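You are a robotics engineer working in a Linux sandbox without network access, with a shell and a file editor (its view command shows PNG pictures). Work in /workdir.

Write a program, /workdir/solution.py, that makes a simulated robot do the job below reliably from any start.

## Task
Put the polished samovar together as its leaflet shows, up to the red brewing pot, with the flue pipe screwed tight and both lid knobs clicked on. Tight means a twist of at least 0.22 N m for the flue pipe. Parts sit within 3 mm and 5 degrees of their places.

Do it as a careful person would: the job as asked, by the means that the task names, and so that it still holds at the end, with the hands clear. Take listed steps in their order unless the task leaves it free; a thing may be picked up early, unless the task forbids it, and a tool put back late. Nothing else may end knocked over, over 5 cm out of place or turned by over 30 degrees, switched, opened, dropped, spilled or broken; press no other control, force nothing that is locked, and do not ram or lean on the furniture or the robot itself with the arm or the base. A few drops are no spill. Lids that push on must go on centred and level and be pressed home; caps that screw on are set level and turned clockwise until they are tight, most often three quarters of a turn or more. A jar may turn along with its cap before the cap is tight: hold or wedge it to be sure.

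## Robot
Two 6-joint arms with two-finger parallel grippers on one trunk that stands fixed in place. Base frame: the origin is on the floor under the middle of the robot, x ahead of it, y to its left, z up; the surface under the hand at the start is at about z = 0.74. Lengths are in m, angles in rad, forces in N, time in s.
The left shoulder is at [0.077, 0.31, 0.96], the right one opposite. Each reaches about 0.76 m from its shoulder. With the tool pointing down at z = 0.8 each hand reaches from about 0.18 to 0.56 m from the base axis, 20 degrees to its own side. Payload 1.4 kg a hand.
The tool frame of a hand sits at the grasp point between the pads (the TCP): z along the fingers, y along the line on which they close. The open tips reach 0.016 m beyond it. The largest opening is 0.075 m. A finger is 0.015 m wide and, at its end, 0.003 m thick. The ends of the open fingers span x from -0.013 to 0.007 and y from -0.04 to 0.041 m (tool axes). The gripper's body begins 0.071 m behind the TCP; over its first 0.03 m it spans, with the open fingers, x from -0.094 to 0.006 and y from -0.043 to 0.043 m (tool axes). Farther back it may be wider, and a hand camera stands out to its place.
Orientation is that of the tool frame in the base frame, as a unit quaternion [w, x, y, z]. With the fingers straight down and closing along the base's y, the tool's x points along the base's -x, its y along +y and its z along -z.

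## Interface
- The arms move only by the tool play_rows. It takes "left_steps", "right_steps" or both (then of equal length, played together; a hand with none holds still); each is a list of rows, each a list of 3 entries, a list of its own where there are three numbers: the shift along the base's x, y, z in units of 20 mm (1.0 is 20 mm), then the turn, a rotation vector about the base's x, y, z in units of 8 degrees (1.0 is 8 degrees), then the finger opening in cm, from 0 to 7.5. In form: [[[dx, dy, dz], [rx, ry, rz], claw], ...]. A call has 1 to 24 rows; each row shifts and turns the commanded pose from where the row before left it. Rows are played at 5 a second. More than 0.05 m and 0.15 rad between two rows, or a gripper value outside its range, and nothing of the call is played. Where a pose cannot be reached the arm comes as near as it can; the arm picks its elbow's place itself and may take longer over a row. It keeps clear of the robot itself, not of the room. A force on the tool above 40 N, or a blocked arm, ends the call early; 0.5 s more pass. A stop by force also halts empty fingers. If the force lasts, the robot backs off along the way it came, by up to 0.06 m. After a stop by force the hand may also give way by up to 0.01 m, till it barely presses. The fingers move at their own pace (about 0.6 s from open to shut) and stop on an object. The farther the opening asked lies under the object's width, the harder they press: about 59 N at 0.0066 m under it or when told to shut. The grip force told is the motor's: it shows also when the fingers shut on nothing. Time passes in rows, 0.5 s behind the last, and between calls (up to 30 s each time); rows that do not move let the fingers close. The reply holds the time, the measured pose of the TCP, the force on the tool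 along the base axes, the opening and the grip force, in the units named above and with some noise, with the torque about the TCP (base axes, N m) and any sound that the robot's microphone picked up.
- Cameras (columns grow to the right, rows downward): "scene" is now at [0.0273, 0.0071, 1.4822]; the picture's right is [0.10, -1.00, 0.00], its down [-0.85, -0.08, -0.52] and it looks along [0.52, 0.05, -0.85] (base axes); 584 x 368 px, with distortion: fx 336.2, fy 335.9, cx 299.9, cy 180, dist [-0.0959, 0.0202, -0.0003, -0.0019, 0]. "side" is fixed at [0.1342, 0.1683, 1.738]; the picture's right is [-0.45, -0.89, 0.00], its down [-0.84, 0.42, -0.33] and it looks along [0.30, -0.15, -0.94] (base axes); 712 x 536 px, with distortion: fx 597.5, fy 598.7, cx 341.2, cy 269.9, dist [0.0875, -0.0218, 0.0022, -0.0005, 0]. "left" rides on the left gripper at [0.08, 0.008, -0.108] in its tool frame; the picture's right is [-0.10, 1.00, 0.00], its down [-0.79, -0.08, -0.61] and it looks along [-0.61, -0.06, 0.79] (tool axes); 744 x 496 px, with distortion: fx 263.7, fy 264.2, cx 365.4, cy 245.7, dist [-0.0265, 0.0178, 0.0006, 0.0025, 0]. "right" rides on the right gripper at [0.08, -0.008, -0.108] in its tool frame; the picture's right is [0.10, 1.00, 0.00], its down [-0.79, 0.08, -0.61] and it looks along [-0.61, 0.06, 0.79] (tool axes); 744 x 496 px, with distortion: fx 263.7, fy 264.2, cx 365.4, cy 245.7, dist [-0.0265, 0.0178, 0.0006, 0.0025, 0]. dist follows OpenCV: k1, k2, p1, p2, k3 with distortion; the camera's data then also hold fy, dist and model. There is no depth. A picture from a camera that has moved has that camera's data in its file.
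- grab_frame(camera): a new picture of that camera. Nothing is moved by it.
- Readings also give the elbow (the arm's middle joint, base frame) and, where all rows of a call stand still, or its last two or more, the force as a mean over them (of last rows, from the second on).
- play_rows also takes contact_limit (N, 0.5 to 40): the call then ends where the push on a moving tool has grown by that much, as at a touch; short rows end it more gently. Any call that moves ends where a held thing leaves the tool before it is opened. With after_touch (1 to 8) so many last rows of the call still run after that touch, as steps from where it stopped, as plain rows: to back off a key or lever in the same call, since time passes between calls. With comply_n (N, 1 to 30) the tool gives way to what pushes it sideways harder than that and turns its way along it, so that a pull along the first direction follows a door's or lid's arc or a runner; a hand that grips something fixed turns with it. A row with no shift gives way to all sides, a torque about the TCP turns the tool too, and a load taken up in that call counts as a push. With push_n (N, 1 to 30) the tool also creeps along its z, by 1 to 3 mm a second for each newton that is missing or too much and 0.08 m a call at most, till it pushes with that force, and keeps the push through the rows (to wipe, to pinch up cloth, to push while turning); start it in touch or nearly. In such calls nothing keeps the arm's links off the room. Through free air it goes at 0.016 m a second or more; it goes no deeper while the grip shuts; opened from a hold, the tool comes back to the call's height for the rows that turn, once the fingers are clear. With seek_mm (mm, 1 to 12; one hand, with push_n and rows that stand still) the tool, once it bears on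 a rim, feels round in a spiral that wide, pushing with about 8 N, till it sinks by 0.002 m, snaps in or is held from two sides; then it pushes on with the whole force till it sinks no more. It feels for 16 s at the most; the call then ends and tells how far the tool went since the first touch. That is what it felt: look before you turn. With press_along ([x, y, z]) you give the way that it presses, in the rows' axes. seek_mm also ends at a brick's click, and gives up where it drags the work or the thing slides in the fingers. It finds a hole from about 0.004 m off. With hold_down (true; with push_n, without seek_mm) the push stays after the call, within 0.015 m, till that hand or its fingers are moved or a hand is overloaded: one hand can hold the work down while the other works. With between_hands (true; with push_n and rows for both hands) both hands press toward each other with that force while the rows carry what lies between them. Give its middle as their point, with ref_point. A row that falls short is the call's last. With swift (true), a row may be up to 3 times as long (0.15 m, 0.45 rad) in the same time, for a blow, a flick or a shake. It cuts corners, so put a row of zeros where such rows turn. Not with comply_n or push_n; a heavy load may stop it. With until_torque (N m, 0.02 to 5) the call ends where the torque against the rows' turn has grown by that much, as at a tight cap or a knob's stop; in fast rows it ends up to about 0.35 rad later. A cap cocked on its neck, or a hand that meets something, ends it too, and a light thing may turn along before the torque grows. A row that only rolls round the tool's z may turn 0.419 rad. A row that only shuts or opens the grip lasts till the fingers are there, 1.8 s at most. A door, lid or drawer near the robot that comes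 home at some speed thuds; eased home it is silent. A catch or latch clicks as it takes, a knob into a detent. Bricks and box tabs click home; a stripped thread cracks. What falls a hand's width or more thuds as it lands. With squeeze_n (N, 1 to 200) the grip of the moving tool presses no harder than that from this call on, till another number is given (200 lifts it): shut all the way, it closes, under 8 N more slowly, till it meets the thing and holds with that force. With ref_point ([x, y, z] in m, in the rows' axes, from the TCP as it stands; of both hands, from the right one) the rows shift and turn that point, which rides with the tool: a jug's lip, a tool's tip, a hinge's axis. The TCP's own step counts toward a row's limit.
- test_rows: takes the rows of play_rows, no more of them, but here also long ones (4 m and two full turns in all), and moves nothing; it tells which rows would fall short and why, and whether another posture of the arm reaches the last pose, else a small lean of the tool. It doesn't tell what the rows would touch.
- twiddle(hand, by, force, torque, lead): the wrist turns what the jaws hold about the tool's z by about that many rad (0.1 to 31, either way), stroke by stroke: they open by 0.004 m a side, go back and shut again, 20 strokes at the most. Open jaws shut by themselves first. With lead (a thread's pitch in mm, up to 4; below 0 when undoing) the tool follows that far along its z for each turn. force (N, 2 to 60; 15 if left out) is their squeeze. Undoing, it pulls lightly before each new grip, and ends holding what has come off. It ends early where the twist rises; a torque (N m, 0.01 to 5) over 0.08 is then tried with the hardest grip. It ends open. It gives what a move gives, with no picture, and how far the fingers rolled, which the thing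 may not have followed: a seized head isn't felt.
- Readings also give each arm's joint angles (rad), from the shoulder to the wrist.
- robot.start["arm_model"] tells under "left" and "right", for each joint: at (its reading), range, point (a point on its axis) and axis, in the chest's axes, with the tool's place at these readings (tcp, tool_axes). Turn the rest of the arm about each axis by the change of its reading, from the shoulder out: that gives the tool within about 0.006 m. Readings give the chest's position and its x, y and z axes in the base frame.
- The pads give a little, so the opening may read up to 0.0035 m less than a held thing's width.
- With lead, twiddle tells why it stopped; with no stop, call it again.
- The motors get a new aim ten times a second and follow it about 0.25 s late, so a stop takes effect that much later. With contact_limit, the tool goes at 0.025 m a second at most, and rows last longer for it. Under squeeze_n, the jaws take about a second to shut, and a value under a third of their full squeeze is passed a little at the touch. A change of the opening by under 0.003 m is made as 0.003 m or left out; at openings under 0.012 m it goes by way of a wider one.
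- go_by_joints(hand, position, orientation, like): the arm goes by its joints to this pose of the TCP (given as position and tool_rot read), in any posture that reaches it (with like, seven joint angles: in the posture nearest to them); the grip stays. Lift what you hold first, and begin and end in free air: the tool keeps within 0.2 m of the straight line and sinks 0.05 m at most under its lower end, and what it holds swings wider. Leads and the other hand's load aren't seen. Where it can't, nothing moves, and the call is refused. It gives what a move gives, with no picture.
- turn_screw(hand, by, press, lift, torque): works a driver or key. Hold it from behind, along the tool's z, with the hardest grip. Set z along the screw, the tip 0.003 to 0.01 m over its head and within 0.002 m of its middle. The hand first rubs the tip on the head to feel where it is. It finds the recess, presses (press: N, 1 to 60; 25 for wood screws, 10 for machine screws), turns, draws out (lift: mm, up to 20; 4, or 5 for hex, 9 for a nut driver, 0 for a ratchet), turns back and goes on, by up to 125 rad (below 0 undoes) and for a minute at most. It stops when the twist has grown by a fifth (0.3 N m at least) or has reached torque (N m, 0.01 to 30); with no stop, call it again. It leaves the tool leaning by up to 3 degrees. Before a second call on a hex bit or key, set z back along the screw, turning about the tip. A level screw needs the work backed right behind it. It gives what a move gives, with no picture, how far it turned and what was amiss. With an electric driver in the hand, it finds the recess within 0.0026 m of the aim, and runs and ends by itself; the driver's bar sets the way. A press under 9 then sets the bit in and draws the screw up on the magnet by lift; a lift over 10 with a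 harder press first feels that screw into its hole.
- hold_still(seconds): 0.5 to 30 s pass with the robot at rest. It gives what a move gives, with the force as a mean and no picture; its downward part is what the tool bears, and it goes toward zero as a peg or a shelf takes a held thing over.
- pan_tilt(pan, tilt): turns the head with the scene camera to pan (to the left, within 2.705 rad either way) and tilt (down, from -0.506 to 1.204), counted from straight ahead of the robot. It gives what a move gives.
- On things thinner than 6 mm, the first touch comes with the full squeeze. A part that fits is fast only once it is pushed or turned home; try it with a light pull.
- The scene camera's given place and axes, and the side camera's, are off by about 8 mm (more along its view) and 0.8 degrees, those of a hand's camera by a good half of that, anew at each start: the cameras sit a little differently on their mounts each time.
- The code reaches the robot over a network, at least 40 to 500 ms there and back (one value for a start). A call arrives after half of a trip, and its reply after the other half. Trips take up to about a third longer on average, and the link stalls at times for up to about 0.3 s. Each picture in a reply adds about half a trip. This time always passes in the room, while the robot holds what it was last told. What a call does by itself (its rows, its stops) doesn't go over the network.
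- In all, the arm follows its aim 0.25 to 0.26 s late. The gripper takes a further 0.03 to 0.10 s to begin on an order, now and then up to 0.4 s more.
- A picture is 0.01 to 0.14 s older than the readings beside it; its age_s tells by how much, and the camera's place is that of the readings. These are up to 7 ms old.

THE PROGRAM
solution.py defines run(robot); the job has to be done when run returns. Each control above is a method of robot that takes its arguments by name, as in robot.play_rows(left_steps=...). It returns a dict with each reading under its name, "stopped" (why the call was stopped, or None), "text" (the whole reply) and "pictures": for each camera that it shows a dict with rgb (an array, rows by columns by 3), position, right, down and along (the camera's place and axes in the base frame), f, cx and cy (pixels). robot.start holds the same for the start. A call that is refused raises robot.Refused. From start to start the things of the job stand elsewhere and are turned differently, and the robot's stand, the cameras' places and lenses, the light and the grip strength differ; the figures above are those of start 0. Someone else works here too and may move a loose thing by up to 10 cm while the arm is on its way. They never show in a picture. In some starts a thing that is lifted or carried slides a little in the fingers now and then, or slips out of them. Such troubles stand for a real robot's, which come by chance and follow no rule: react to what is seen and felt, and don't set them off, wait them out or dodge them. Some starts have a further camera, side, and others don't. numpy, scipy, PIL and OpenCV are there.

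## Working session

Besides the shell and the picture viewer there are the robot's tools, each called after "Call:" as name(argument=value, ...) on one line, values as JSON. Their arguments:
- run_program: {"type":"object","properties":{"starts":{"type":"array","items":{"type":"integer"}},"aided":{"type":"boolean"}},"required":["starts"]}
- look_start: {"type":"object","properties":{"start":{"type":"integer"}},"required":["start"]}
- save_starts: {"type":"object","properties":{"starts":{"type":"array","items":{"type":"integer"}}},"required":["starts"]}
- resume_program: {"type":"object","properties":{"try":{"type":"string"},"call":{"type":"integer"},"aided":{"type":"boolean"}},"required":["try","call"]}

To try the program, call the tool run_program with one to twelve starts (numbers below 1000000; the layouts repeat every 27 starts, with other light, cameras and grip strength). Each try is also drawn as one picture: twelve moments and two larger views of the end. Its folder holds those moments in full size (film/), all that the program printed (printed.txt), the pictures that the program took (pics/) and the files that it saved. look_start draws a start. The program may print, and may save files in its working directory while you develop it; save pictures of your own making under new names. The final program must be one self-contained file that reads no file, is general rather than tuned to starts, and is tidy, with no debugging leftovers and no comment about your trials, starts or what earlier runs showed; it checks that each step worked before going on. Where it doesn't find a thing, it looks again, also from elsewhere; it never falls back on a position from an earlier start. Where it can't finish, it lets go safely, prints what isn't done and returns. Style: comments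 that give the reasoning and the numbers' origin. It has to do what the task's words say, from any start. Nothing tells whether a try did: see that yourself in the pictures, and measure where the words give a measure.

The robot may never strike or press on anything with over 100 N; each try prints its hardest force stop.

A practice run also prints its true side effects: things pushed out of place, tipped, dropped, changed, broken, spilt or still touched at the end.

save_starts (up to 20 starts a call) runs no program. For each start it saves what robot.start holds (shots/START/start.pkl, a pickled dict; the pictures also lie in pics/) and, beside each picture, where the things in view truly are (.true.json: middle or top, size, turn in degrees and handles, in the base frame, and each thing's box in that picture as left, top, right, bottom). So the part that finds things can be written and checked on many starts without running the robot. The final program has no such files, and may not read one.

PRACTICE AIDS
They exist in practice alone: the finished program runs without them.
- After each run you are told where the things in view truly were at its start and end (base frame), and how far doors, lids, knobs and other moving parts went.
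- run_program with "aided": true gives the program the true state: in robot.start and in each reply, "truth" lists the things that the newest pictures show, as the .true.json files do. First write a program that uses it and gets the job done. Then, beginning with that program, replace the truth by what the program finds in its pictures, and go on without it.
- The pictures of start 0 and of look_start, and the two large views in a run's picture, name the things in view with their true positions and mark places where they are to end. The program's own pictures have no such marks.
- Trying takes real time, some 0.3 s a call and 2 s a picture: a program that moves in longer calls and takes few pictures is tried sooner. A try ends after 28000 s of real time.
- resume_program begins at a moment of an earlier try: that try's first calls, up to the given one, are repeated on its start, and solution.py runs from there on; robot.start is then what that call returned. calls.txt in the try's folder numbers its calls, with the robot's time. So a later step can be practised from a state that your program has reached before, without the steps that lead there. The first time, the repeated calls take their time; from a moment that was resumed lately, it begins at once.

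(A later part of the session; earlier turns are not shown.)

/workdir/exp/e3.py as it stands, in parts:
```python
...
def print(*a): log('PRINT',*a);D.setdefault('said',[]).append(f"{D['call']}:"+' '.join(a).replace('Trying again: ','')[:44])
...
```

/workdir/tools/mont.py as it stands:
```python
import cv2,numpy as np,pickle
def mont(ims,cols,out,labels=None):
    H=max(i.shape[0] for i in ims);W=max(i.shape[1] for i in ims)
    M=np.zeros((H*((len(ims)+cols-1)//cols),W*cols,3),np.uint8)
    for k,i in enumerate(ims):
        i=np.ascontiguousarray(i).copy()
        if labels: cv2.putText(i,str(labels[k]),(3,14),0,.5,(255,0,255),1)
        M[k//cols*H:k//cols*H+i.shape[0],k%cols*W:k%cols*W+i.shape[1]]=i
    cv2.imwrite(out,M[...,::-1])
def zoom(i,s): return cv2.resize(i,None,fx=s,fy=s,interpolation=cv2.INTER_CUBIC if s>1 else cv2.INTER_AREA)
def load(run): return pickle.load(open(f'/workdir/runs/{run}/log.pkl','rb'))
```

```bash
cd /workdir && cut -c1-400 runs/030_start45/log.txt | head -60; cat src/j_a_search.py src/l_survey.py
```

```text
[1 1s] === STATE 0foot cpu 1
[1 1s]   way l 1 [ 1.3 -0.1  1.8  1.2  0.   0. ]
[2 5s] TEXT left joints allow a turn about the tool's z of: [2.094, -2.094]
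[2 5s]   way r 1 [-1.3 -0.1  1.8  1.2 -0.  -0. ]
[3 10s] TEXT right joints allow a turn about the tool's z of: [2.094, -2.094]
[4 10s] TEXT taken
[4 10s] look s 
[4 10s] HEADING -1.0 leaflet 7.0
[4 10s]   way l 1 [-0.5  0.1  1.6  1.2 -0.  -0. ]
[6 30s] look l urn73 hold74 lid75 pot71 crow75 key68 ring79 hand64 cap74 knob82
[6 30s]   way l 1 [ 1.3 -0.1  1.8  1.2  0.   0. ]
[7 35s]   way r 1 [ 0.5  0.1  1.6  1.2  0.  -0. ]
[9 39s] look r pot70 hold69 lid75 urn64 crow71 foot71 key64 cap80 hand55 hand60 knob79
[9 39s] VIEW knob right d 0.24 el 50 apart [] cpu 0.1
[9 39s]   way r 1 [ 0.   0.1  2.3  0.5  0.  -0.5]
[11 42s] look r pot69 hold82 cap69 crow70 urn71 foot69 | FIND knob NO
[11 42s] VIEW knob left d 0.19 el 36 apart [81] cpu 0.0
[11 42s]   way r 1 [-1.3 -0.1  1.8  1.2 -0.  -0. ]
[12 47s]   way l 1 [-0.9  1.1  1.   0.  -0.2  0.8]
[15 56s] look l hold72 hand63 cap69 | FIND knob NO
[15 56s] VIEW knob left d 0.19 el 50 apart [108, 92] cpu 0.0
[15 56s]   way l 1 [-0.8  0.   2.5  0.  -0.2  0.5]
[17 60s] look l lid60 hold76 crow75 key74 ring76 knob82 hand64 hand63 cap74 | FIND knob NO
[17 60s] VIEW knob left d 0.24 el 50 apart [94, 68] cpu 0.0
[17 60s]   way l 1 [-0.4  1.1  0.8  1.1 -0.   1.5]
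[19 63s] look l ring74 hold83 key79 lid75 pot69 knob80 crow74 | FIND knob NO
[19 63s] VIEW knob left d 0.24 el 50 apart [85, 100] cpu 0.0
[19 63s]   way l 2 [1.  0.6 1.8 1.  0.  0.3]
[22 71s] look l urn67 foot70 | FIND knob NO
[22 71s] VIEW knob left d 0.30 el 36 apart [30, 76] cpu 0.3
[22 71s]   way l 2 [-0.2  1.1  0.8  1.1  0.  -0.7]
[24 77s] look l urn69 hold79 ring77 | FIND knob NO
[24 77s] PRINT Giving up: the lid knob cannot be found. Not fitted: the lid, the foot, the urn, the brewing pot, the crown, the vent ring, the flue pipe, the brewing pot lid, the tap key, the lid knob, the lid knob, the handle, the handle.
[26 81s]   glide l err [ 0.4  0.  -6. ] z 884.3 [3.3, -0.5, 0.9]  
[26 81s]   way l 1 [ 1.3 -0.1  1.8  1.2  0.   0. ]
[28 85s] END ring [-249.6   41.3  -30. ] yaw 0 tilt 0
[28 85s] END urn [-194.8 -123.2  -47. ] yaw 0 tilt 0
[28 85s] END pipe [ -97.   198.7 -109. ] yaw 0 tilt 90
[28 85s] END key [-252.7  359.3  -74. ] yaw -56 tilt 0
[28 85s] END handle [-353.1  370.7 -120. ] yaw 0 tilt 14
[28 85s] END handle [-191.1  370.7 -120. ] yaw 0 tilt 14
[28 85s] END lid [-146.2  319.1 -153. ] yaw -85 tilt 0
[28 85s] END knob [-213.3  150.2 -167. ] yaw 0 tilt 0
[28 85s] END knob [-125.3  150.2 -167. ] yaw 0 tilt 0
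[28 85s] END crown [   8.   287.5 -179. ] yaw 0 tilt 0
[28 85s] END pot [   4.5  445.4 -201. ] yaw -18 tilt 0
[28 85s] END cap [-167.6  471.4 -252. ] yaw 0 tilt 0
[28 85s] END foot [0. 0. 0.] yaw -25 tilt 0
[28 85s] VERDICT CHECK ring:254.8mm,0d,t0 urn:235.2mm,0d,t0 pipe:246.5mm,0d,t90 key:445.5mm,-56d,t0 handle:525.9mm,0d,t14 handle:434.0mm,0d,t14 lid:382.9mm,-85d,t0 knob:309 ['24:Giving up: the lid knob cannot be found. Not']
# ----------------------------------------------------------------------------
# Finding things on the table
# ----------------------------------------------------------------------------

CELL = 5 * MM
GRID = np.moveaxis(np.mgrid[0.1:1.0:CELL, -0.6:0.95:CELL], 0, -1)  # all that the arms can reach, and the leaflet


class Search:
    """A search of one picture for things that are missing."""

    def __init__(self, world, picture):
        self.world, self.picture = world, picture
        self.unexplained = np.ones(picture.size[::-1], np.float32)
        self.depth = self.unexplained * FAR
        self.pixels = picture.grid(2)
        self.rays = picture.rays(self.pixels + 0.5)
        self.explain(world.placed(picture.camera))

    def explain(self, placed):
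        """Takes what these shapes account for, and what they hide, out of the search."""
        camera, (x, y) = self.picture.camera.pose(), self.pixels.T
        t, finish, owner = cast(camera[:3, 3], self.rays @ camera[:3, :3].T, placed)
        explained, depth = np.zeros_like(self.depth), np.full_like(self.depth, FAR)
        explained[y, x] = (owner >= 0) * np.where(finish == HAND, 1, ramp(self.picture.likeness[finish, y, x], 0, 0.5))
        explained[y, x] *= finish != WHITE
        depth[y, x] = t
        self.unexplained *= 1 - cv2.dilate(explained, np.ones((4, 4)))
        self.depth = np.minimum(self.depth, cv2.erode(depth, np.ones((2, 2))))

    def plan_view(self, image, z=TABLE_Z, grid=GRID):
        """The image as laid out over `grid` on the level z; zero where that does not show."""
        points = apply(inverse(self.picture.camera.pose()), np.insert(grid, 2, z, axis=-1))
        pixels = self.picture.project(points)
        shows = self.picture.holds(pixels) & (points[..., 2] > 0.05) & (length(points) < sampled(self.depth, pixels))
        return sampled(image, pixels) * shows

    def likely(self, places):
        """Another kit lies along the table, with like knobs. Ours keeps within 0.4 m of its large parts."""
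        large = [thing.first_place[:2] for thing in self.world.things
                 if thing.first_place is not None and thing.kind in (URN, FOOT, LID, POT)]
        along = rot_z(self.world.heading)[:2, 1]
        return 1 - 0.8 * ramp(np.abs((places - np.mean(large, 0)) @ along), 0.42, 0.55) if len(large) == 4 else 1

    def room_heading(self, roughly):
        """The direction that most lines of the table, the walls and the floor share, or are square to.
        Level lines keep their direction in a plan view, whatever their height."""
        plan = self.plan_view(self.picture.plain[..., 0])
        slopes = np.array(np.gradient(cv2.GaussianBlur(plan, (0, 0), 1.5)))[:, cv2.erode(plan, np.ones((15, 15))) > 0]
        headings = roughly + np.arange(-35, 35, 0.5) * DEG
        votes = [np.minimum(length(slopes.T), 0.02) @ np.exp(-np.square(wrap(bearing(slopes) - heading, np.pi / 2) / (2 * DEG)))
                 for heading in headings]
        return headings[np.argmax(votes)]

    def table_edges(self):
        """For each side of the table, the outward direction and how far it surely reaches that way: up to
        0.15 m beyond our things, if it shows so far and keeps its colour."""
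        middles = np.array([thing.middle()[:2] for thing in self.world.things])
        for quarter in range(4):
            out, along = rot_z(self.world.heading + quarter * np.pi / 2)[:2, :2].T
            reach = max(middles @ out) + np.arange(0, 0.17, CELL)
            lines = reach[:, None, None] * out + np.linspace(min(middles @ along), max(middles @ along), 80)[:, None] * along
            looks = np.dstack([self.plan_view(image, grid=lines) for image in cv2.split(self.picture.looks)]) * [1, 2.5, 2.5]
            for edge, inner, outer in zip(reach, looks, looks[3:]):
                # An edge makes a step of 0.3 to 1; shadows and things make 0.15 at most.
                shows = inner.any(1) & outer.any(1)
                if shows.sum() < 15 or length(np.median((outer - inner)[shows], 0)) > 0.2:
                    break
            yield out, edge

    def spots(self, thing):
        """Where `thing` matches the picture's colours: a score and the likeliest poses for each spot."""
        picture, camera = self.picture, self.picture.camera.pose()
        group = [(each.shape, inverse(thing.pose()) @ each.pose()) for each in thing.group()]
        others, mark = self.world.placed(picture.camera), group[0][0].exact[0]
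        centre = apply(group[0][1], mark.centre)

        def matches(lies, at, reach):
            """Each way of lying at its best place near `at`: (area explained, score, pose), the best first."""
            found = []
            for T in lies:
                T = shifted(T, np.r_[at - apply(T, centre)[:2], 0])
                spot = apply(inverse(camera) @ T, centre)
                patch = Patch(picture, camera, [(shape, T @ local) for shape, local in group] + others, len(group))
                shifts = np.mgrid[-1:1:13j, -1:1:13j].reshape(2, -1).T * reach * picture.focal[0] / length(spot)
                scores = patch.scores(picture.likeness, self.unexplained, shifts) * ramp(patch.area, 0, 20)
                ray = picture.rays(picture.project(spot) + shifts[scores.argmax()]) @ camera[:3, :3].T
                T = shifted(T, on_level(camera[:3, 3], ray, apply(T, centre)[2])[0] - apply(T, centre))
                found.append(((scores.max() - 0.2) * patch.area, scores.max(), T))
            return sorted(found, key=lambda match: -match[0])

        # Where to begin: patches of its main finish that are of about its size.
        lies = [T for rest in thing.kind.rests[:None if thing.strayed else 1] for T in thing.kind.ways_to_lie(rest)]
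        plan, table = (self.plan_view(image, apply(lies[0], centre)[2]) for image in (
            picture.likeness[mark.finish] * self.unexplained, picture.likeness[[TABLE, WHITE]].max(0)))
        near, round_it, table = (cv2.GaussianBlur(image, (0, 0), share * min(mark.radius, 0.05) / CELL)
                                 for image, share in ((plan, 0.45), (plan, 1.3), (table, 2)))
        # The table's edges are lines that are longer than any part.
        offsets = np.mgrid[-22:23, -22:23].T @ rot_z(self.world.heading)[:2, :2]
        lines = [cv2.morphologyEx(near, cv2.MORPH_OPEN, (np.abs(offset) <= 0.5).astype(np.uint8)) for offset in offsets.T]
        promise = (near - np.max([0.8 * round_it, *lines], 0)) * ramp(table, -0.3, 0.7) * self.likely(GRID)
        promise[(np.abs(GRID) < (0.15, 0.41)).all(-1)] = 0  # under the robot's own plate
        for _ in range(8):
            if promise.max() < 0.04:
                return
            seed = GRID.reshape(-1, 2)[promise.argmax()]
            promise[length(GRID - seed) < 1.3 * mark.radius + 0.01] = 0
            _, score, T = matches(lies[::3], seed, min(mark.radius, 0.03) + 8 * MM)[0]
            if score > 0.2:
                poses, close = [], matches(lies, seed := apply(T, centre)[:2], 10 * MM)
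                for *_, T in close:
                    if all(length(change_between(T, other)[3:]) > 25 * DEG for other in poses):
                        poses.append(T)
                promise[length(GRID - seed) < 1.3 * mark.radius] = 0
                yield close[0][1] * self.likely(seed), poses[:3]

    def finds(self, thing):
        """Fits its edges at each of the spots: (merit, trial), the best first."""
        world, camera = self.world, self.picture.camera

        def guess(T):
            middle = pose(at=apply(T, thing.shape.centre))
            world.reset(thing, None, T, spread((30, 30, 0.3), (0.2, 0.2, 8)), middle)
            ray = pose(swing(EZ, (middle - camera.pose())[:3, 3] + 1e-9))
            world.insist(camera, thing, T, spread((2, 2, 999), 999), middle @ ray)
            return 0

        finds = []
        for score, poses in self.spots(thing):
            guesses = [functools.partial(guess, T) for T in poses]
            if score > 0.4 and (trials := world.trials([self.picture], thing.group()[0], guesses)):
                trial = max(trials, key=lambda trial: trial.quality)
                refuted = sum(length(apply(trial.pose, thing.shape.centre) - place) < 25 * MM for place in thing.false_places)
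                finds.append((score + 2 * trial.quality - 0.3 * refuted, trial))
        return sorted(finds, key=lambda find: -find[0])

    def find(self, thing):
        finds = [find for find in self.finds(thing) if find[0] > 1.8]  # the thing itself scores about 0.85 + 2 * 0.7
        # Foot and lid look alike, and so do ring and crown: a spot is left to the one that it suits better.
        for other in self.world.things:
            if not other.found and {thing.kind, other.kind} in ({FOOT, LID}, {RING, CROWN}):
                for rival, its in self.finds(other):
                    finds = [(merit, own) for merit, own in finds
                             if merit > rival or length((own.pose - its.pose)[:2, 3]) > 30 * MM]
        if finds:
            self.world.restore(finds[0][1].state)
            self.world.loosen(thing, spread((1, 1, 0), (0, 0, 3)), pose(at=thing.middle()))
            thing.set_found(True)
            for each in thing.group():
                each.first_place = each.middle() if each.first_place is None else each.first_place
            self.explain([(each.shape, each.pose()) for each in thing.group()])
            if thing.kind is LEAFLET:
                self.world.heading = self.room_heading(bearing(thing.pose()[:, 0]))

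    def clutter(self):
        """Points that stand for the colourful things which are no part of the job. From one picture
        they are taken to fill each column that is hidden from the table up, to 0.13 m."""
        colourful = (length(self.picture.looks[..., 1:]) > 0.2) * self.unexplained
        known = cKDTree(np.vstack([thing.skin()[:, :2] for thing in self.world.things if thing.found]))
        filled, layers = known.query(GRID, distance_upper_bound=22 * MM)[0] > 1, []
        for z in TABLE_Z + np.arange(0.004, 0.13, 0.008):
            filled &= self.plan_view(colourful, z) > 0.5
            layers.append(np.insert(GRID[filled], 2, z, axis=1))
        return layers


# ----------------------------------------------------------------------------
# Getting to know where everything is
# ----------------------------------------------------------------------------

class Stuck(Exception):
    """The job cannot be finished."""


class Survey(Hands):
    def __init__(self, robot):
        super().__init__(robot)
        # Large things come first: what they explain in a picture cannot be taken for a small one.
        for kind in (LEAFLET, LID, FOOT, URN, POT, HOLDER, CROWN, RING, PIPE, CAP, KEY, KNOB, KNOB):
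            Thing(self.world, kind)
        for x in FORKS:
            fork = pose(rot_x(np.pi / 2), np.array([x, 0, 16.6]) * MM)
            self.world.reset(Thing(self.world, HANDLE), self.the(HOLDER), fork, spread(0.7, 1))
        robot.pan_tilt(pan=0.08, tilt=0.95)  # takes in the table from the trunk to the top of the leaflet

    def the(self, kind):
        return next(thing for thing in self.world.things if thing.kind is kind)

    def go_and_see(self, thing, T, slant, seen_from):
        """Takes a hand to a new view of `thing` at T, and adds it to the places `seen_from`. Gives that hand, if any."""
        tallest = max((min(2 * other.shape.radius, 0.14) for other in self.missing()), default=0)
        arm, tool = viewpoint([arm for arm in self.arms if not arm.held], thing, T, slant, seen_from,
                              lowest=TABLE_Z + tallest + 50 * MM)
        if arm:
            self.travel(arm, tool)
            seen_from.append(arm.camera.pose()[:3, 3])
        return arm

    def find_all(self, guess=lambda picture, thing: None):
        """Finds what is missing: from the head, then from the hands round its last place, then all over
        the table. `guess` may find it elsewhere than on the table."""
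        for arm in self.arms:
            if not arm.held:
                self.park(arm)
        overview = self.eyes.search()
        for arm in self.arms:
            # Till its camera has seen the parts, a hand may be centimetres from where it is read to be.
            if self.world.doubt(None, arm)[3:].max() > 2 * DEG and self.the(URN).found + self.the(FOOT).found:
                self.travel(arm, arm.frames_at(arm.mirrored(OVERLOOK))[-1])
                self.eyes.take_stock(self.eyes.picture(arm))
        for thing in self.missing():
            seen_from, lying = [], thing.kind.ways_to_lie(thing.kind.rests[0])[0]
            places = [] if thing.first_place is None else [thing.pose(), thing.kind.at_rest(thing.pose())] * 2
            places += [trial.pose for merit, trial in overview.finds(thing)[:2] if merit > 1.4]
            places += [shifted(lying, [x, y, 0]) for y in (-0.2, 0.1, 0.4) for x in (0.25, 0.55)]
            for T in places:
                if not thing.found and (arm := self.go_and_see(thing, T, 45 * DEG, seen_from)):
                    guess(self.eyes.search(arm).picture, thing)
                    del seen_from[:-2]
            if not thing.found:
                raise Stuck(f"{thing} cannot be found")
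        self.world.clutter = overview.clutter()
        self.world.table_edges = self.world.table_edges or list(overview.table_edges())

    def examine(self, thing):
        """Sees from close by that `thing` is there, which way round it lies and, if it has strayed, whether it lies flat."""
        poll, seen_from = Poll(thing, thing.mix_ups()), []
        enough = 2.5 if thing.kind in (FOOT, LID) else 8  # about half the lead that a good view gives
        slant = (66 if thing.kind is FOOT else 40) * DEG  # the foot's pads show only from low down
        if thing.strayed:
            self.world.loosen(thing, spread(4, 6), pose(at=thing.middle()))
        for view in range(4):
            if (poll.lead < enough or thing.strayed and view < 2) and (
                    arm := self.go_and_see(thing, thing.pose(), slant, seen_from)):
                pictures = self.eyes.views([arm], but=[thing])
                quality = FITS if poll.count(pictures) else self.eyes.track(pictures, thing, thing)
                # Any two grey lines can pass for the pipe's sides, but they give neither of its ends a lead.
                unproven = view == 3 and poll.lead <= (enough / 2 if thing.kind is PIPE else 0)
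                if unproven or quality is not None and quality < CHANCE:
                    thing.false_places.append(thing.middle())
                    thing.set_found(False, maybe_hidden=thing.parent is not None)
                    self.eyes.search(arm)
                    raise Setback(f"{thing} is not where it was seen")
        if thing.strayed and (np.abs(change_between(thing.pose(), thing.kind.at_rest(thing.pose()))) < spread(2.5, 5)).all():
            self.rests(thing)
        thing.examined, thing.strayed = True, False
```

```bash
cd /workdir && cat src/h_parts.py src/j_eyes.py
```

```text
# ----------------------------------------------------------------------------
# The parts, and the ways in which each can be held
# ----------------------------------------------------------------------------

TURNS = 24  # directions round a part's axis that are tried
PAD = np.array([-1, 0, 7]) * MM  # the middle of a fingertip's pad, in the tool's frame
TIP_CORNERS = np.array([[6.4, 0, 15.4], [-5, 0, 15.4]]) * MM


def turned(T, steps):
    return T @ pose(rot_z(2 * np.pi * steps / TURNS))


class Grip:
    """A way of holding a part; lengths in mm, angles in degrees. The fingers close along the part's y
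    and are tilted about it by `tilt`, camera down. On a part that stands their tips end at `height`.
    On one that lies they cross its axis at `height` and end `past` beyond it. The pads may be `aside` of the
    axis, or stay `short` of it. `sides` are the steps by which the grip may be turned round the part; fingers
    that come `askew` turn the part as they shut."""

    def __init__(self, tilt, width, opening, height, past=None, aside=0, short=0, sides=range(TURNS), askew=0, cost=0,
                 axes=np.eye(3)):
        rot = rot_y(-tilt * DEG) @ DOWN
        corners = (TIP_CORNERS - PAD) @ rot.T / MM
        pad = ((-np.sign(tilt) * short, aside, height - corners[:, 2].min()) if past is None
               else (np.sign(tilt) * (past - (np.sign(tilt) * corners[:, 0]).max()), aside, height))
        self.tools = [turned(pose(), side) @ pose(axes) @ pose(rot, np.array(pad) * MM - rot @ PAD) for side in sides]
        self.askew = pose(rot_z(askew * DEG))
        self.width, self.opening, self.cost = width * MM, opening * MM, cost + abs(askew) / 12


def grips(*size, tilts=(-30, -15, 0, 12, 24, 34, 41, 47, 52), **options):
    return [Grip(tilt, *size, **options) for tilt in tilts]


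ACROSS = (0, TURNS // 2)
NEARLY_ACROSS = [side + step for side in ACROSS for step in range(-3, 4)]
ALONG = [square + tilt for square in (-90, 90) for tilt in (-35, -18, 0, 15, 28, 38, 43, 47)]
PIPE_END = Grip(0, 34, 56, 112)
KNOB_SIDES = grips(18, 30, 3.5) + grips(18, 30, 13, past=5, tilts=ALONG, cost=2)
KEY_BOW = [  # by its faces, or by its edges
    *(grip for askew in (0, -15, 15, -30, 30) for grip in grips(4.5, 34, 28, sides=ACROSS, askew=askew)),
    *grips(31.4, 48, 27, sides=(6, 18), cost=1), *grips(31.4, 48, 27, sides=(5, 7, 17, 19), cost=3)]


@dataclasses.dataclass(eq=False)
class Kind:
    name: str
    shape: Shape
    kg: float = 0
    fold: int = TURNS  # how often it looks the same in a full turn
    grips: list = ()
    rests: tuple = (0,)  # the tilts about its x (degrees) in which it can lie on the table, the usual one first
    mix_ups: list = (pose(),)  # the ways round that are hard to tell apart from afar

    def on_table(self, T, x=0.0, y=0.0):
        """The pose, turned as T, in which it rests on the table with its middle at (x, y)."""
        middle, lowest = apply(T, self.shape.centre), apply(T, self.shape.skin)[:, 2].min()
        return shifted(T, [x - middle[0], y - middle[1], TABLE_Z - lowest])

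    def at_rest(self, T):
        """The pose nearest to T in which it rests on the table."""
        tilt = min(self.rests, key=lambda rest: abs(rest * DEG - angle_between(T[:3, 2], EZ)))
        axis = rot_z(bearing(T[:, 2])) @ rot_y(tilt * DEG) @ EZ
        return self.on_table(pose(swing(T[:3, 2], axis) @ T[:3, :3]), *apply(T, self.shape.centre)[:2])

    def ways_to_lie(self, rest):
        """Poses on the table, turned by steps that move its far end by about 15 mm."""
        T = self.on_table(pose(rot_x(rest * DEG)))
        if rest % 180 == 0 and self.fold == TURNS or self in (FOOT, LID):  # their pads and pins hardly show
            return [T]
        span = 2.4 if self is LEAFLET else 2 * np.pi / (1 if rest else self.fold)
        reach = length(apply(T, self.shape.skin)[:, :2]).max()
        return [pose(rot_z(yaw)) @ T for yaw in np.linspace(-span / 2, span / 2, int(span * reach / 0.018) + 4, False)]

    def alike(self, T):
        """The poses that cannot be told from T."""
        ends = (T, T @ pose(rot_x(np.pi))) if self is HANDLE else (T,)
        return [turned(end, steps) for end in ends for steps in range(0, TURNS, TURNS // self.fold)]


def spins(span, step, first=0):
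    return [pose(rot_z(angle * DEG)) for angle in first + np.arange(0, span, step)]


FOOT = Kind("foot", foot_shape(), 1.0, 6, grips(9.4, 35, 50), mix_ups=spins(60, 7.5))  # by its stud
RING = Kind("vent ring", ring_shape(), 0.04, TURNS, grips(54, 75, 5))
URN = Kind("urn", urn_shape(), 0.38, 1, [  # by its wall, away from the brackets
    grip for aside in (-58, 58) for grip in grips(4.5, 30, 90, tilts=(0, 15, 30), aside=aside, sides=NEARLY_ACROSS)],
    mix_ups=spins(360, 180))
PIPE = Kind("flue pipe", pipe_shape(), 0.13, TURNS, grips(34, 48, 112, past=7, tilts=(45, 58, 70, 82)) + [
    grip for height in (24, 68, 112) for grip in grips(34, 44, height, past=6, tilts=ALONG, cost=abs(height - 68) / 80)],
    (90, 0, 180), [pose(rot_x(end) @ rot_y(askew * DEG), 68 * MM * EZ) @ pose(at=-68 * MM * EZ)
                   for end in (0, np.pi) for askew in range(-8, 9, 4)])
HANDLE = Kind("handle", handle_shape(), 0.01, TURNS, [  # by its middle, or by the ends of its pins
    *grips(17, 26, 0, past=6, tilts=ALONG),
    *(Grip(0, 54, 66, -6.5, axes=rot_x(way * np.pi / 2), cost=1.5) for way in (-1, 1))], (90,))
KEY = Kind("tap key", key_shape(), 0.02, 2, KEY_BOW + grips(31.4, 44, 36.9, past=2.5, tilts=ALONG, sides=(6, 18), cost=4),
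           (0, 100), spins(180, 20))
LID = Kind("lid", lid_shape(), 0.13, 2, grips(44, 58, 18), mix_ups=spins(180, 7.5))  # by its collar
KNOB = Kind("lid knob", knob_shape(), 0.005, TURNS, KNOB_SIDES + [  # leaning sideways, by its ends, or standing on its head
    *(Grip(tilt, 18, 28, 7, aside=11 * np.sin(lean * DEG), short=5, axes=rot_x(lean * DEG), cost=2)
      for tilt in (-32, -26) for lean in (-22, -15, 15, 22)),
    *(Grip(0, 19, 30, -4.5, aside=9.5 * way, axes=rot_x(way * np.pi / 2), cost=3) for way in (-1, 1)),
    *grips(17.5, 30, 4.5, past=6, tilts=(-140, -133, 145), cost=3)], (0, 88, 180))
CROWN = Kind("crown", crown_shape(), 0.05, TURNS, grips(60, 75, 16))
POT = Kind("brewing pot", pot_shape(), 0.1, 1, grips(72, 75, 18, sides=NEARLY_ACROSS), mix_ups=spins(360, 180))
CAP = Kind("brewing pot lid", cap_shape(), 0.02, TURNS, [  # by its knob
    *grips(15, 34, 16), *grips(15, 30, 19.5, tilts=(51, 53, 55), short=4, cost=1)])
HOLDER = Kind("polishing holder", holder_shape(), 0, 1, grips(39.5, 56, 11, sides=range(0, TURNS, 6)))  # is only slid
LEAFLET = Kind("leaflet", leaflet_shape(), fold=1)


class Thing(Body):
    def __init__(self, world, kind):
        super().__init__(world, None, pose(), np.zeros(6), kind.shape)
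        world.things.append(self)
        self.kind = kind
        self.found = False
        self.first_place = None
        self.false_places = []  # where it seemed to be, till it was looked at from close by
        self.maybe_hidden = False  # it is missing, but may still be where it was
        self.strayed = False  # it has been lost, and may lie in any way
        self.examined = False  # from close by, since it was last found
        self.put_back = 0  # how often, as it did not look right in the hand
        self.seat = None  # where it has been put in

    def __str__(self):
        return "the " + self.kind.name

    def set_found(self, found, maybe_hidden=False):
        self.examined, self.seat, self.maybe_hidden = False, None, maybe_hidden
        self.strayed |= not found
        for thing in self.group():
            thing.found = found

    def middle(self):
        return apply(self.pose(), self.shape.centre)

    def skin(self):
        return apply(self.pose(), self.shape.skin)

    def mix_ups(self):
        if self.kind is KNOB and self.strayed and not self.parent:  # from afar it looks the same however it has fallen
            lies = [pose(), pose(rot_x(np.pi)), *(spins(360, 20) @ pose(rot_x(KNOB.rests[1] * DEG)))]
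            return [inverse(self.pose()) @ KNOB.on_table(T, *self.middle()[:2]) for T in lies]
        return self.kind.mix_ups

    def call_in_doubt(self):
        self.examined, self.strayed = False, True

    def group(self):
        """Itself and all that it carries, the largest first."""
        return sorted((thing for thing in self.world.things if thing.rides_on(self)), key=lambda t: -t.shape.radius)


# ----------------------------------------------------------------------------
# Looking
# ----------------------------------------------------------------------------

GONE = 0.2  # the quality of fit under which a thing is surely not there


class Eyes:
    def __init__(self, robot, world):
        self.robot, self.world = robot, world
        self.head = Body(world, None, pose())
        self.head_camera = Body(world, self.head, pose(), spread((8, 8, 14), 0.8))
        for arm in world.arms:
            self.see_fingers(arm, Picture(robot.start["pictures"][arm.side], arm.camera))

    def see_fingers(self, arm, picture):
        """The fingers show how the camera sits on its mount."""
        for finger in arm.fingers.values():
            self.world.sight([picture], finger)

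    def picture(self, arm=None):
        """A new picture from a hand, or from the head."""
        def grab(name, camera):
            return Picture(self.robot.grab_frame(camera=name)["pictures"][name], camera)

        if not arm:
            picture = grab("scene", self.head_camera)
            self.head.local = picture.told
            return picture
        # A picture is a little older than the place told with it, so the arm has to be at rest.
        for attempt in range(4):
            if attempt:
                arm.take_in(self.robot.hold_still(seconds=0.5))
            picture = grab(arm.side, arm.camera)
            off = change_between(arm.reading @ arm.mount, picture.told)
            if length(off[:3]) < 2.5 * MM:
                arm.mount = nudged(arm.mount, 0.05 * off)  # single readings are rounded; their mean is not
                break
        arm.read_pose(picture.told @ inverse(arm.mount))
        arm.renew_play()
        if not arm.held:
            self.see_fingers(arm, picture)
        return picture

    def take_stock(self, picture, enough=99, but=(), within=FAR):
        """Places the camera by the things that show best, till `enough` of them fit. Gives up those that
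        are not where they were."""
        world, eye, qualities = self.world, picture.camera.pose()[:3, 3], {}
        for thing in sorted(world.things, key=lambda t: length(t.middle() - eye) / np.sqrt(t.shape.radius)):
            # The leaflet's drawings are known too roughly to go by, and so is the pipe till its ends are told apart.
            rough = thing.kind is LEAFLET or thing.kind is PIPE and not thing.examined
            if (enough and thing.found and thing not in but and not rough
                    and isinstance(thing.root(), Thing) and length(thing.middle() - eye) < within
                    and (quality := world.sight([picture], thing)) is not None):
                qualities[thing] = quality
                enough -= quality > FITS
        for thing in world.things:
            group = thing.group()
            best = max(qualities.get(each, 0) for each in group)
            if (thing.found and not (thing.seat and thing.parent) and best < FITS and group[0] in qualities
                    and world.in_plain_view(picture, group[0])
                    and (self.track([picture], group[0], thing) or 0) < FITS and best < GONE):
                thing.set_found(False, maybe_hidden=True)

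    def glance(self):
        """Takes stock from the head. Its view is always the same, so its errors would add up in the filter."""
        before = self.world.state()
        self.take_stock(self.picture())
        self.world.restore(before)

    def track(self, pictures, seen, moved):
        """Fits the thing `seen`, allowing that `moved` has been pushed a little or has slid in the fingers."""
        def guess():
            if isinstance(moved.parent, Linkage):
                self.world.loosen(moved, spread((3, 0.7, 5), (2, 5, 2)), moved.parent.pose() @ pose(at=PAD))
            elif moved.parent:
                self.world.loosen(moved, spread(3, 5))
            else:
                self.world.loosen(moved, spread((5, 5, 0.1), (0.1, 0.1, 8)), pose(at=moved.pose()[:3, 3]))
            return 0.12 if isinstance(moved.parent, Thing) else 0.05  # by so much it has to fit better
        return self.world.sight(pictures, seen, [lambda: 0, guess])

    def views(self, arms, but):
        """New pictures from these hands, each placed by two things other than those in `but`."""
        pictures = [self.picture(arm) for arm in arms]
        for picture in pictures:
            self.take_stock(picture, 2, but)
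        return pictures

    def look(self, arms, thing, under=None):
        """Fits `thing`, and the part `under` it, to new pictures from these hands. Gives them, and the thing's quality."""
        pictures = self.views(arms, but=[thing, under])
        if under:
            self.track(pictures, under, under.root())
        return pictures, self.track(pictures, thing.group()[0], thing)

    def check(self, arms, thing, under=None):
        """Looks, and gives `thing` up if it is not there."""
        pictures, quality = self.look(arms, thing, under)
        if quality is not None and quality < CHANCE:
            thing.set_found(False, maybe_hidden=isinstance(thing.parent, Thing))
            raise Setback(f"{thing} is not where it should be")
        return pictures

    def search(self, arm=None):
        """Takes a picture, and looks in it for all that is missing."""
        self.take_stock(picture := self.picture(arm))
        for thing in self.world.things:
            if thing.maybe_hidden:
                thing.set_found(True)
                if not (self.world.in_plain_view(picture, largest := thing.group()[0])
                        and (self.world.sight([picture], largest) or 0) > FITS):
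                    thing.set_found(False, maybe_hidden=True)
        if not arm:
            self.world.sight([picture], self.world.trunk)
        search = Search(self.world, picture)
        for thing in self.world.things:
            if not thing.found and (thing.parent is None or thing.parent.found):
                search.find(thing)
        return search


class Poll:
    """Tells which way round a thing lies. Each of `turns`, a change of its pose, is tried in each
    view, and the evidence adds up. `lead` is by how many edge points the best is ahead."""

    def __init__(self, thing, turns):
        self.thing, self.world, self.turns = thing, thing.world, np.array(turns)
        self.votes, self.lead = np.zeros(len(turns)), 0.0

    def guess(self, by):
        self.world.turn(self.thing, by)
        if self.thing.kind.fold < TURNS:
            self.world.loosen(self.thing, spread(0.5, (0, 0, 8)))
        elif len(self.turns) > 1:  # a fit with its ends mixed up has left it some millimetres off
            self.world.loosen(self.thing, spread((4.5, 4.5, 1), (1.5, 1.5, 5)), pose(at=self.thing.middle()))
        return 0

    def count(self, pictures, to_beat=0.0):
        """Whether the thing fits these pictures in some way. Takes the best way, if its lead is over `to_beat`."""
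        seen = self.thing.group()[0]
        trials = [trial for by in self.turns for trial in self.world.trials(pictures, seen, [lambda: self.guess(by)])]
        if len(trials) < len(self.turns) or max(trial.quality for trial in trials) < FITS:
            return False
        self.votes += [trial.evidence for trial in trials]
        best = self.votes.argmax()
        same, near = seen.kind.alike(trials[best].pose), (14 if seen.kind.fold < TURNS else 45) * DEG
        rivals = [all(length(change_between(T, trial.pose)[3:]) > near for T in same) for trial in trials]
        self.lead = self.votes[best] - self.votes[rivals].max(initial=0)
        if self.lead > to_beat and trials[best].quality > FITS:
            self.world.restore(trials[best].state)
            self.turns = inverse(self.turns[best]) @ self.turns
        return True
```

```bash
cd /workdir && ls runs/030_start45/pics; python - <<'E'
from PIL import Image
import glob
fs=sorted(glob.glob('runs/030_start45/pics/*.png'))
print(fs)
E
cat tools/snap.py tools/fs.py
```

```text
000_left.json
000_left.png
000_right.json
000_right.png
000_scene.json
000_scene.png
000_side.json
000_side.png
005_scene.json
005_scene.png
008_left.json
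008_left.png
012_right.json
012_right.png
014_right.json
014_right.png
020_left.json
020_left.png
023_left.json
023_left.png
025_left.json
025_left.png
029_left.json
029_left.png
032_left.json
032_left.png
037_scene.json
037_scene.png
['runs/030_start45/pics/000_left.png', 'runs/030_start45/pics/000_right.png', 'runs/030_start45/pics/000_scene.png', 'runs/030_start45/pics/000_side.png', 'runs/030_start45/pics/005_scene.png', 'runs/030_start45/pics/008_left.png', 'runs/030_start45/pics/012_right.png', 'runs/030_start45/pics/014_right.png', 'runs/030_start45/pics/020_left.png', 'runs/030_start45/pics/023_left.png', 'runs/030_start45/pics/025_left.png', 'runs/030_start45/pics/029_left.png', 'runs/030_start45/pics/032_left.png', 'runs/030_start45/pics/037_scene.png']
"""Offline access to a dev run's looks."""
import sys,os,glob,json,pickle,time
os.environ['OMP_NUM_THREADS']=os.environ['OPENBLAS_NUM_THREADS']='1'
sys.path.insert(0,'/workdir/tools')
from mont import *
for f in sorted(glob.glob('/workdir/src/*.py')): exec(compile(open(f).read(),f,'exec'))
np.set_printoptions(precision=1,suppress=True,linewidth=170)
SH={k:globals()[k.upper()].shape for k in 'foot ring urn pipe lid knob crown pot cap key handle holder leaflet'.split()}
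def rundir(r):
    r=str(r).split('.');return glob.glob(f'/workdir/runs/{int(r[0]):03d}_start'+(r[1] if r[1:] else '*'))[0]
def picdata(f):
    d=json.load(open(f[:-3]+'json'));d['rgb']=cv2.imread(f)[...,::-1].copy();return d
def snaps(r):
    d=rundir(r);S=[];f=open(d+'/snaps.pkl','rb')
    while True:
        try: x=pickle.load(f);S+=x if isinstance(x,list) else [x]
        except EOFError: break
    P=sorted((f for f in glob.glob(d+'/pics/*.png') if '/000_' not in f),key=lambda f:int(f.split('/')[-1].split('_')[0]))
    for i,s in enumerate(S): s['file']=P[s.get('pic',i+1)-1];s['run']=r
    return {s['call']:s for s in S}
def placed_of(F):
    pl=[(SH[t[0]],t[1]) for t in F['things']]
    if F.get('tool') is not None: pl+=[(FINGERS[s],F['tool']@pose(at=s*F['width']/2*EY)) for s in(-1,1)]+[(PALM,F['tool'])]
    return pl
def outlines(F,pic,far=.5,fingers=False):
    pl=placed_of(F);O=[]
    for k in range(len(F['things'])+2*fingers):
        if length(apply(pl[k][1],pl[k][0].centre)-F['cam'][:3,3])>far: continue
        o=Outline(pic,F['cam'],[pl[k]]+pl[:k]+pl[k+1:]);o.k=k;o.name=F['things'][k][0] if k<len(F['things']) else 'f'
        if len(o.pixels)>10: O.append(o)
    return O
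def with_last(r,c,k):
    S=snaps(r);F=dict(S[c])
    if not any(t[0]==k for t in F['things']): F['things']=F['things']+[t for d in sorted(S) if d<c for t in S[d]['things'] if t[0]==k][-1:]
    return F
def overlay(F,kind=None,S=400,pad=14,dots=True):
    data=picdata(F['file']);pic=Picture(data);O=outlines(F,pic,1.5,F.get('tool') is not None);sg=-1 if F.get('tool') is not None else 1
    if kind:
        t=min((t for t in F['things'] if t[0]==kind),key=lambda t:length(t[1][:3,3]-(F['cam'] if sg>0 else F['tool'])[:3,3]))
        px=pic.project(apply(inverse(F['cam'])@t[1],SH[kind].skin));lo=px.min(0)-pad;hi=px.max(0)+pad
    else: lo,hi=np.zeros(2),pic.size
    s=S/(hi-lo).max()*sg;c=(lo+hi)/2;H=S if kind else S*2//3
    M=np.array([[s,0,S/2-s*c[0]],[0,s,H/2-s*c[1]]]);im=cv2.warpAffine(data['rgb'],M,(S,H),flags=cv2.INTER_CUBIC)
    for o in O*dots:
        for p,g in zip(o.pixels,o.signed): cv2.circle(im,tuple(np.round((M[:,:2]@p+M[:,2])*16).astype(int)),12,(0,255,255) if g else (255,0,255),-1,cv2.LINE_AA,4)
    return im
if __name__=='__main__':
    # snap.py "RUN.START:call:kind ..." [size] [pad] [dots]
    sel=[x.split(':') for x in sys.argv[1].split()];a=[int(x) for x in sys.argv[2:]];size=a[0] if a else 400
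    mont([overlay(with_last(r,int(c),k),k,size,*a[1:]) for r,c,k in sel],min(len(sel),1600//size),'/workdir/tmp/a.png',sys.argv[1].split())
"""Finder test on first scene pictures: fs.py "016" [starts]"""
import sys;sys.path.insert(0,'/workdir/tools')
exec(open('/workdir/tools/off.py').read())
np.set_printoptions(precision=1,suppress=True)
def survey(f,start,verbose=()):
    w=World();pic=Picture(picdata(f));pic.camera=Body(w,None,pic.told,spread((8,8,14),.8))
    for kind in (LEAFLET, LID, FOOT, URN, POT, HOLDER, CROWN, RING, PIPE, CAP, KEY, KNOB, KNOB): Thing(w,kind)
    s=Search(w,pic);truth=lay.full(start%27);out=[]
    for t in w.things:
        if nm(t) in verbose:
            for sc,ps in s.spots(t): print('   spot',nm(t),'%.2f'%sc,ps[0][:3,3]*1e3)
        m=sorted((round(x[0],2) for x in s.finds(t)),reverse=True);s.find(t)
        e=min((length((t.middle()-u['centre'])[:2]) for u in truth if KIND.get(u['name'])==nm(t)),default=0)
        out.append(f"{nm(t)[:4]}{'' if t.found and e<.055 else '!!!'} {','.join(map(str,m[:3]))}")
    q=w.sight([pic],w.trunk)
    print(start,' '.join(o for o in out if '!' in o or verbose),'head %.1f leaf %.1f'%(w.heading/DEG,bearing(w.things[0].pose()[:,0])/DEG),'trunk %.2f'%q,change_between(pose(),w.trunk.pose())/spread(1,1),flush=True);return w,pic,s
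if __name__=='__main__':
    for n,f in scene_files(sys.argv[1]).items():
        if len(sys.argv)<3 or n in eval(sys.argv[2]): survey(f,n,sys.argv[3:])
```

```bash
cd /workdir && python - <<'E'
import cv2,numpy as np
d='runs/030_start45/pics/'
s=cv2.imread(d+'005_scene.png');s=cv2.resize(s,None,fx=2,fy=2,interpolation=cv2.INTER_CUBIC)
cv2.imwrite('tmp/a.png',s)
ims=[cv2.resize(cv2.imread(d+n+'.png'),(560,373)) for n in ['008_left','012_right','014_right','023_left','025_left','029_left']]
cv2.imwrite('tmp/b.png',np.vstack([np.hstack(ims[:3]),np.hstack(ims[3:])]))
E
```

```text
(no output)
```

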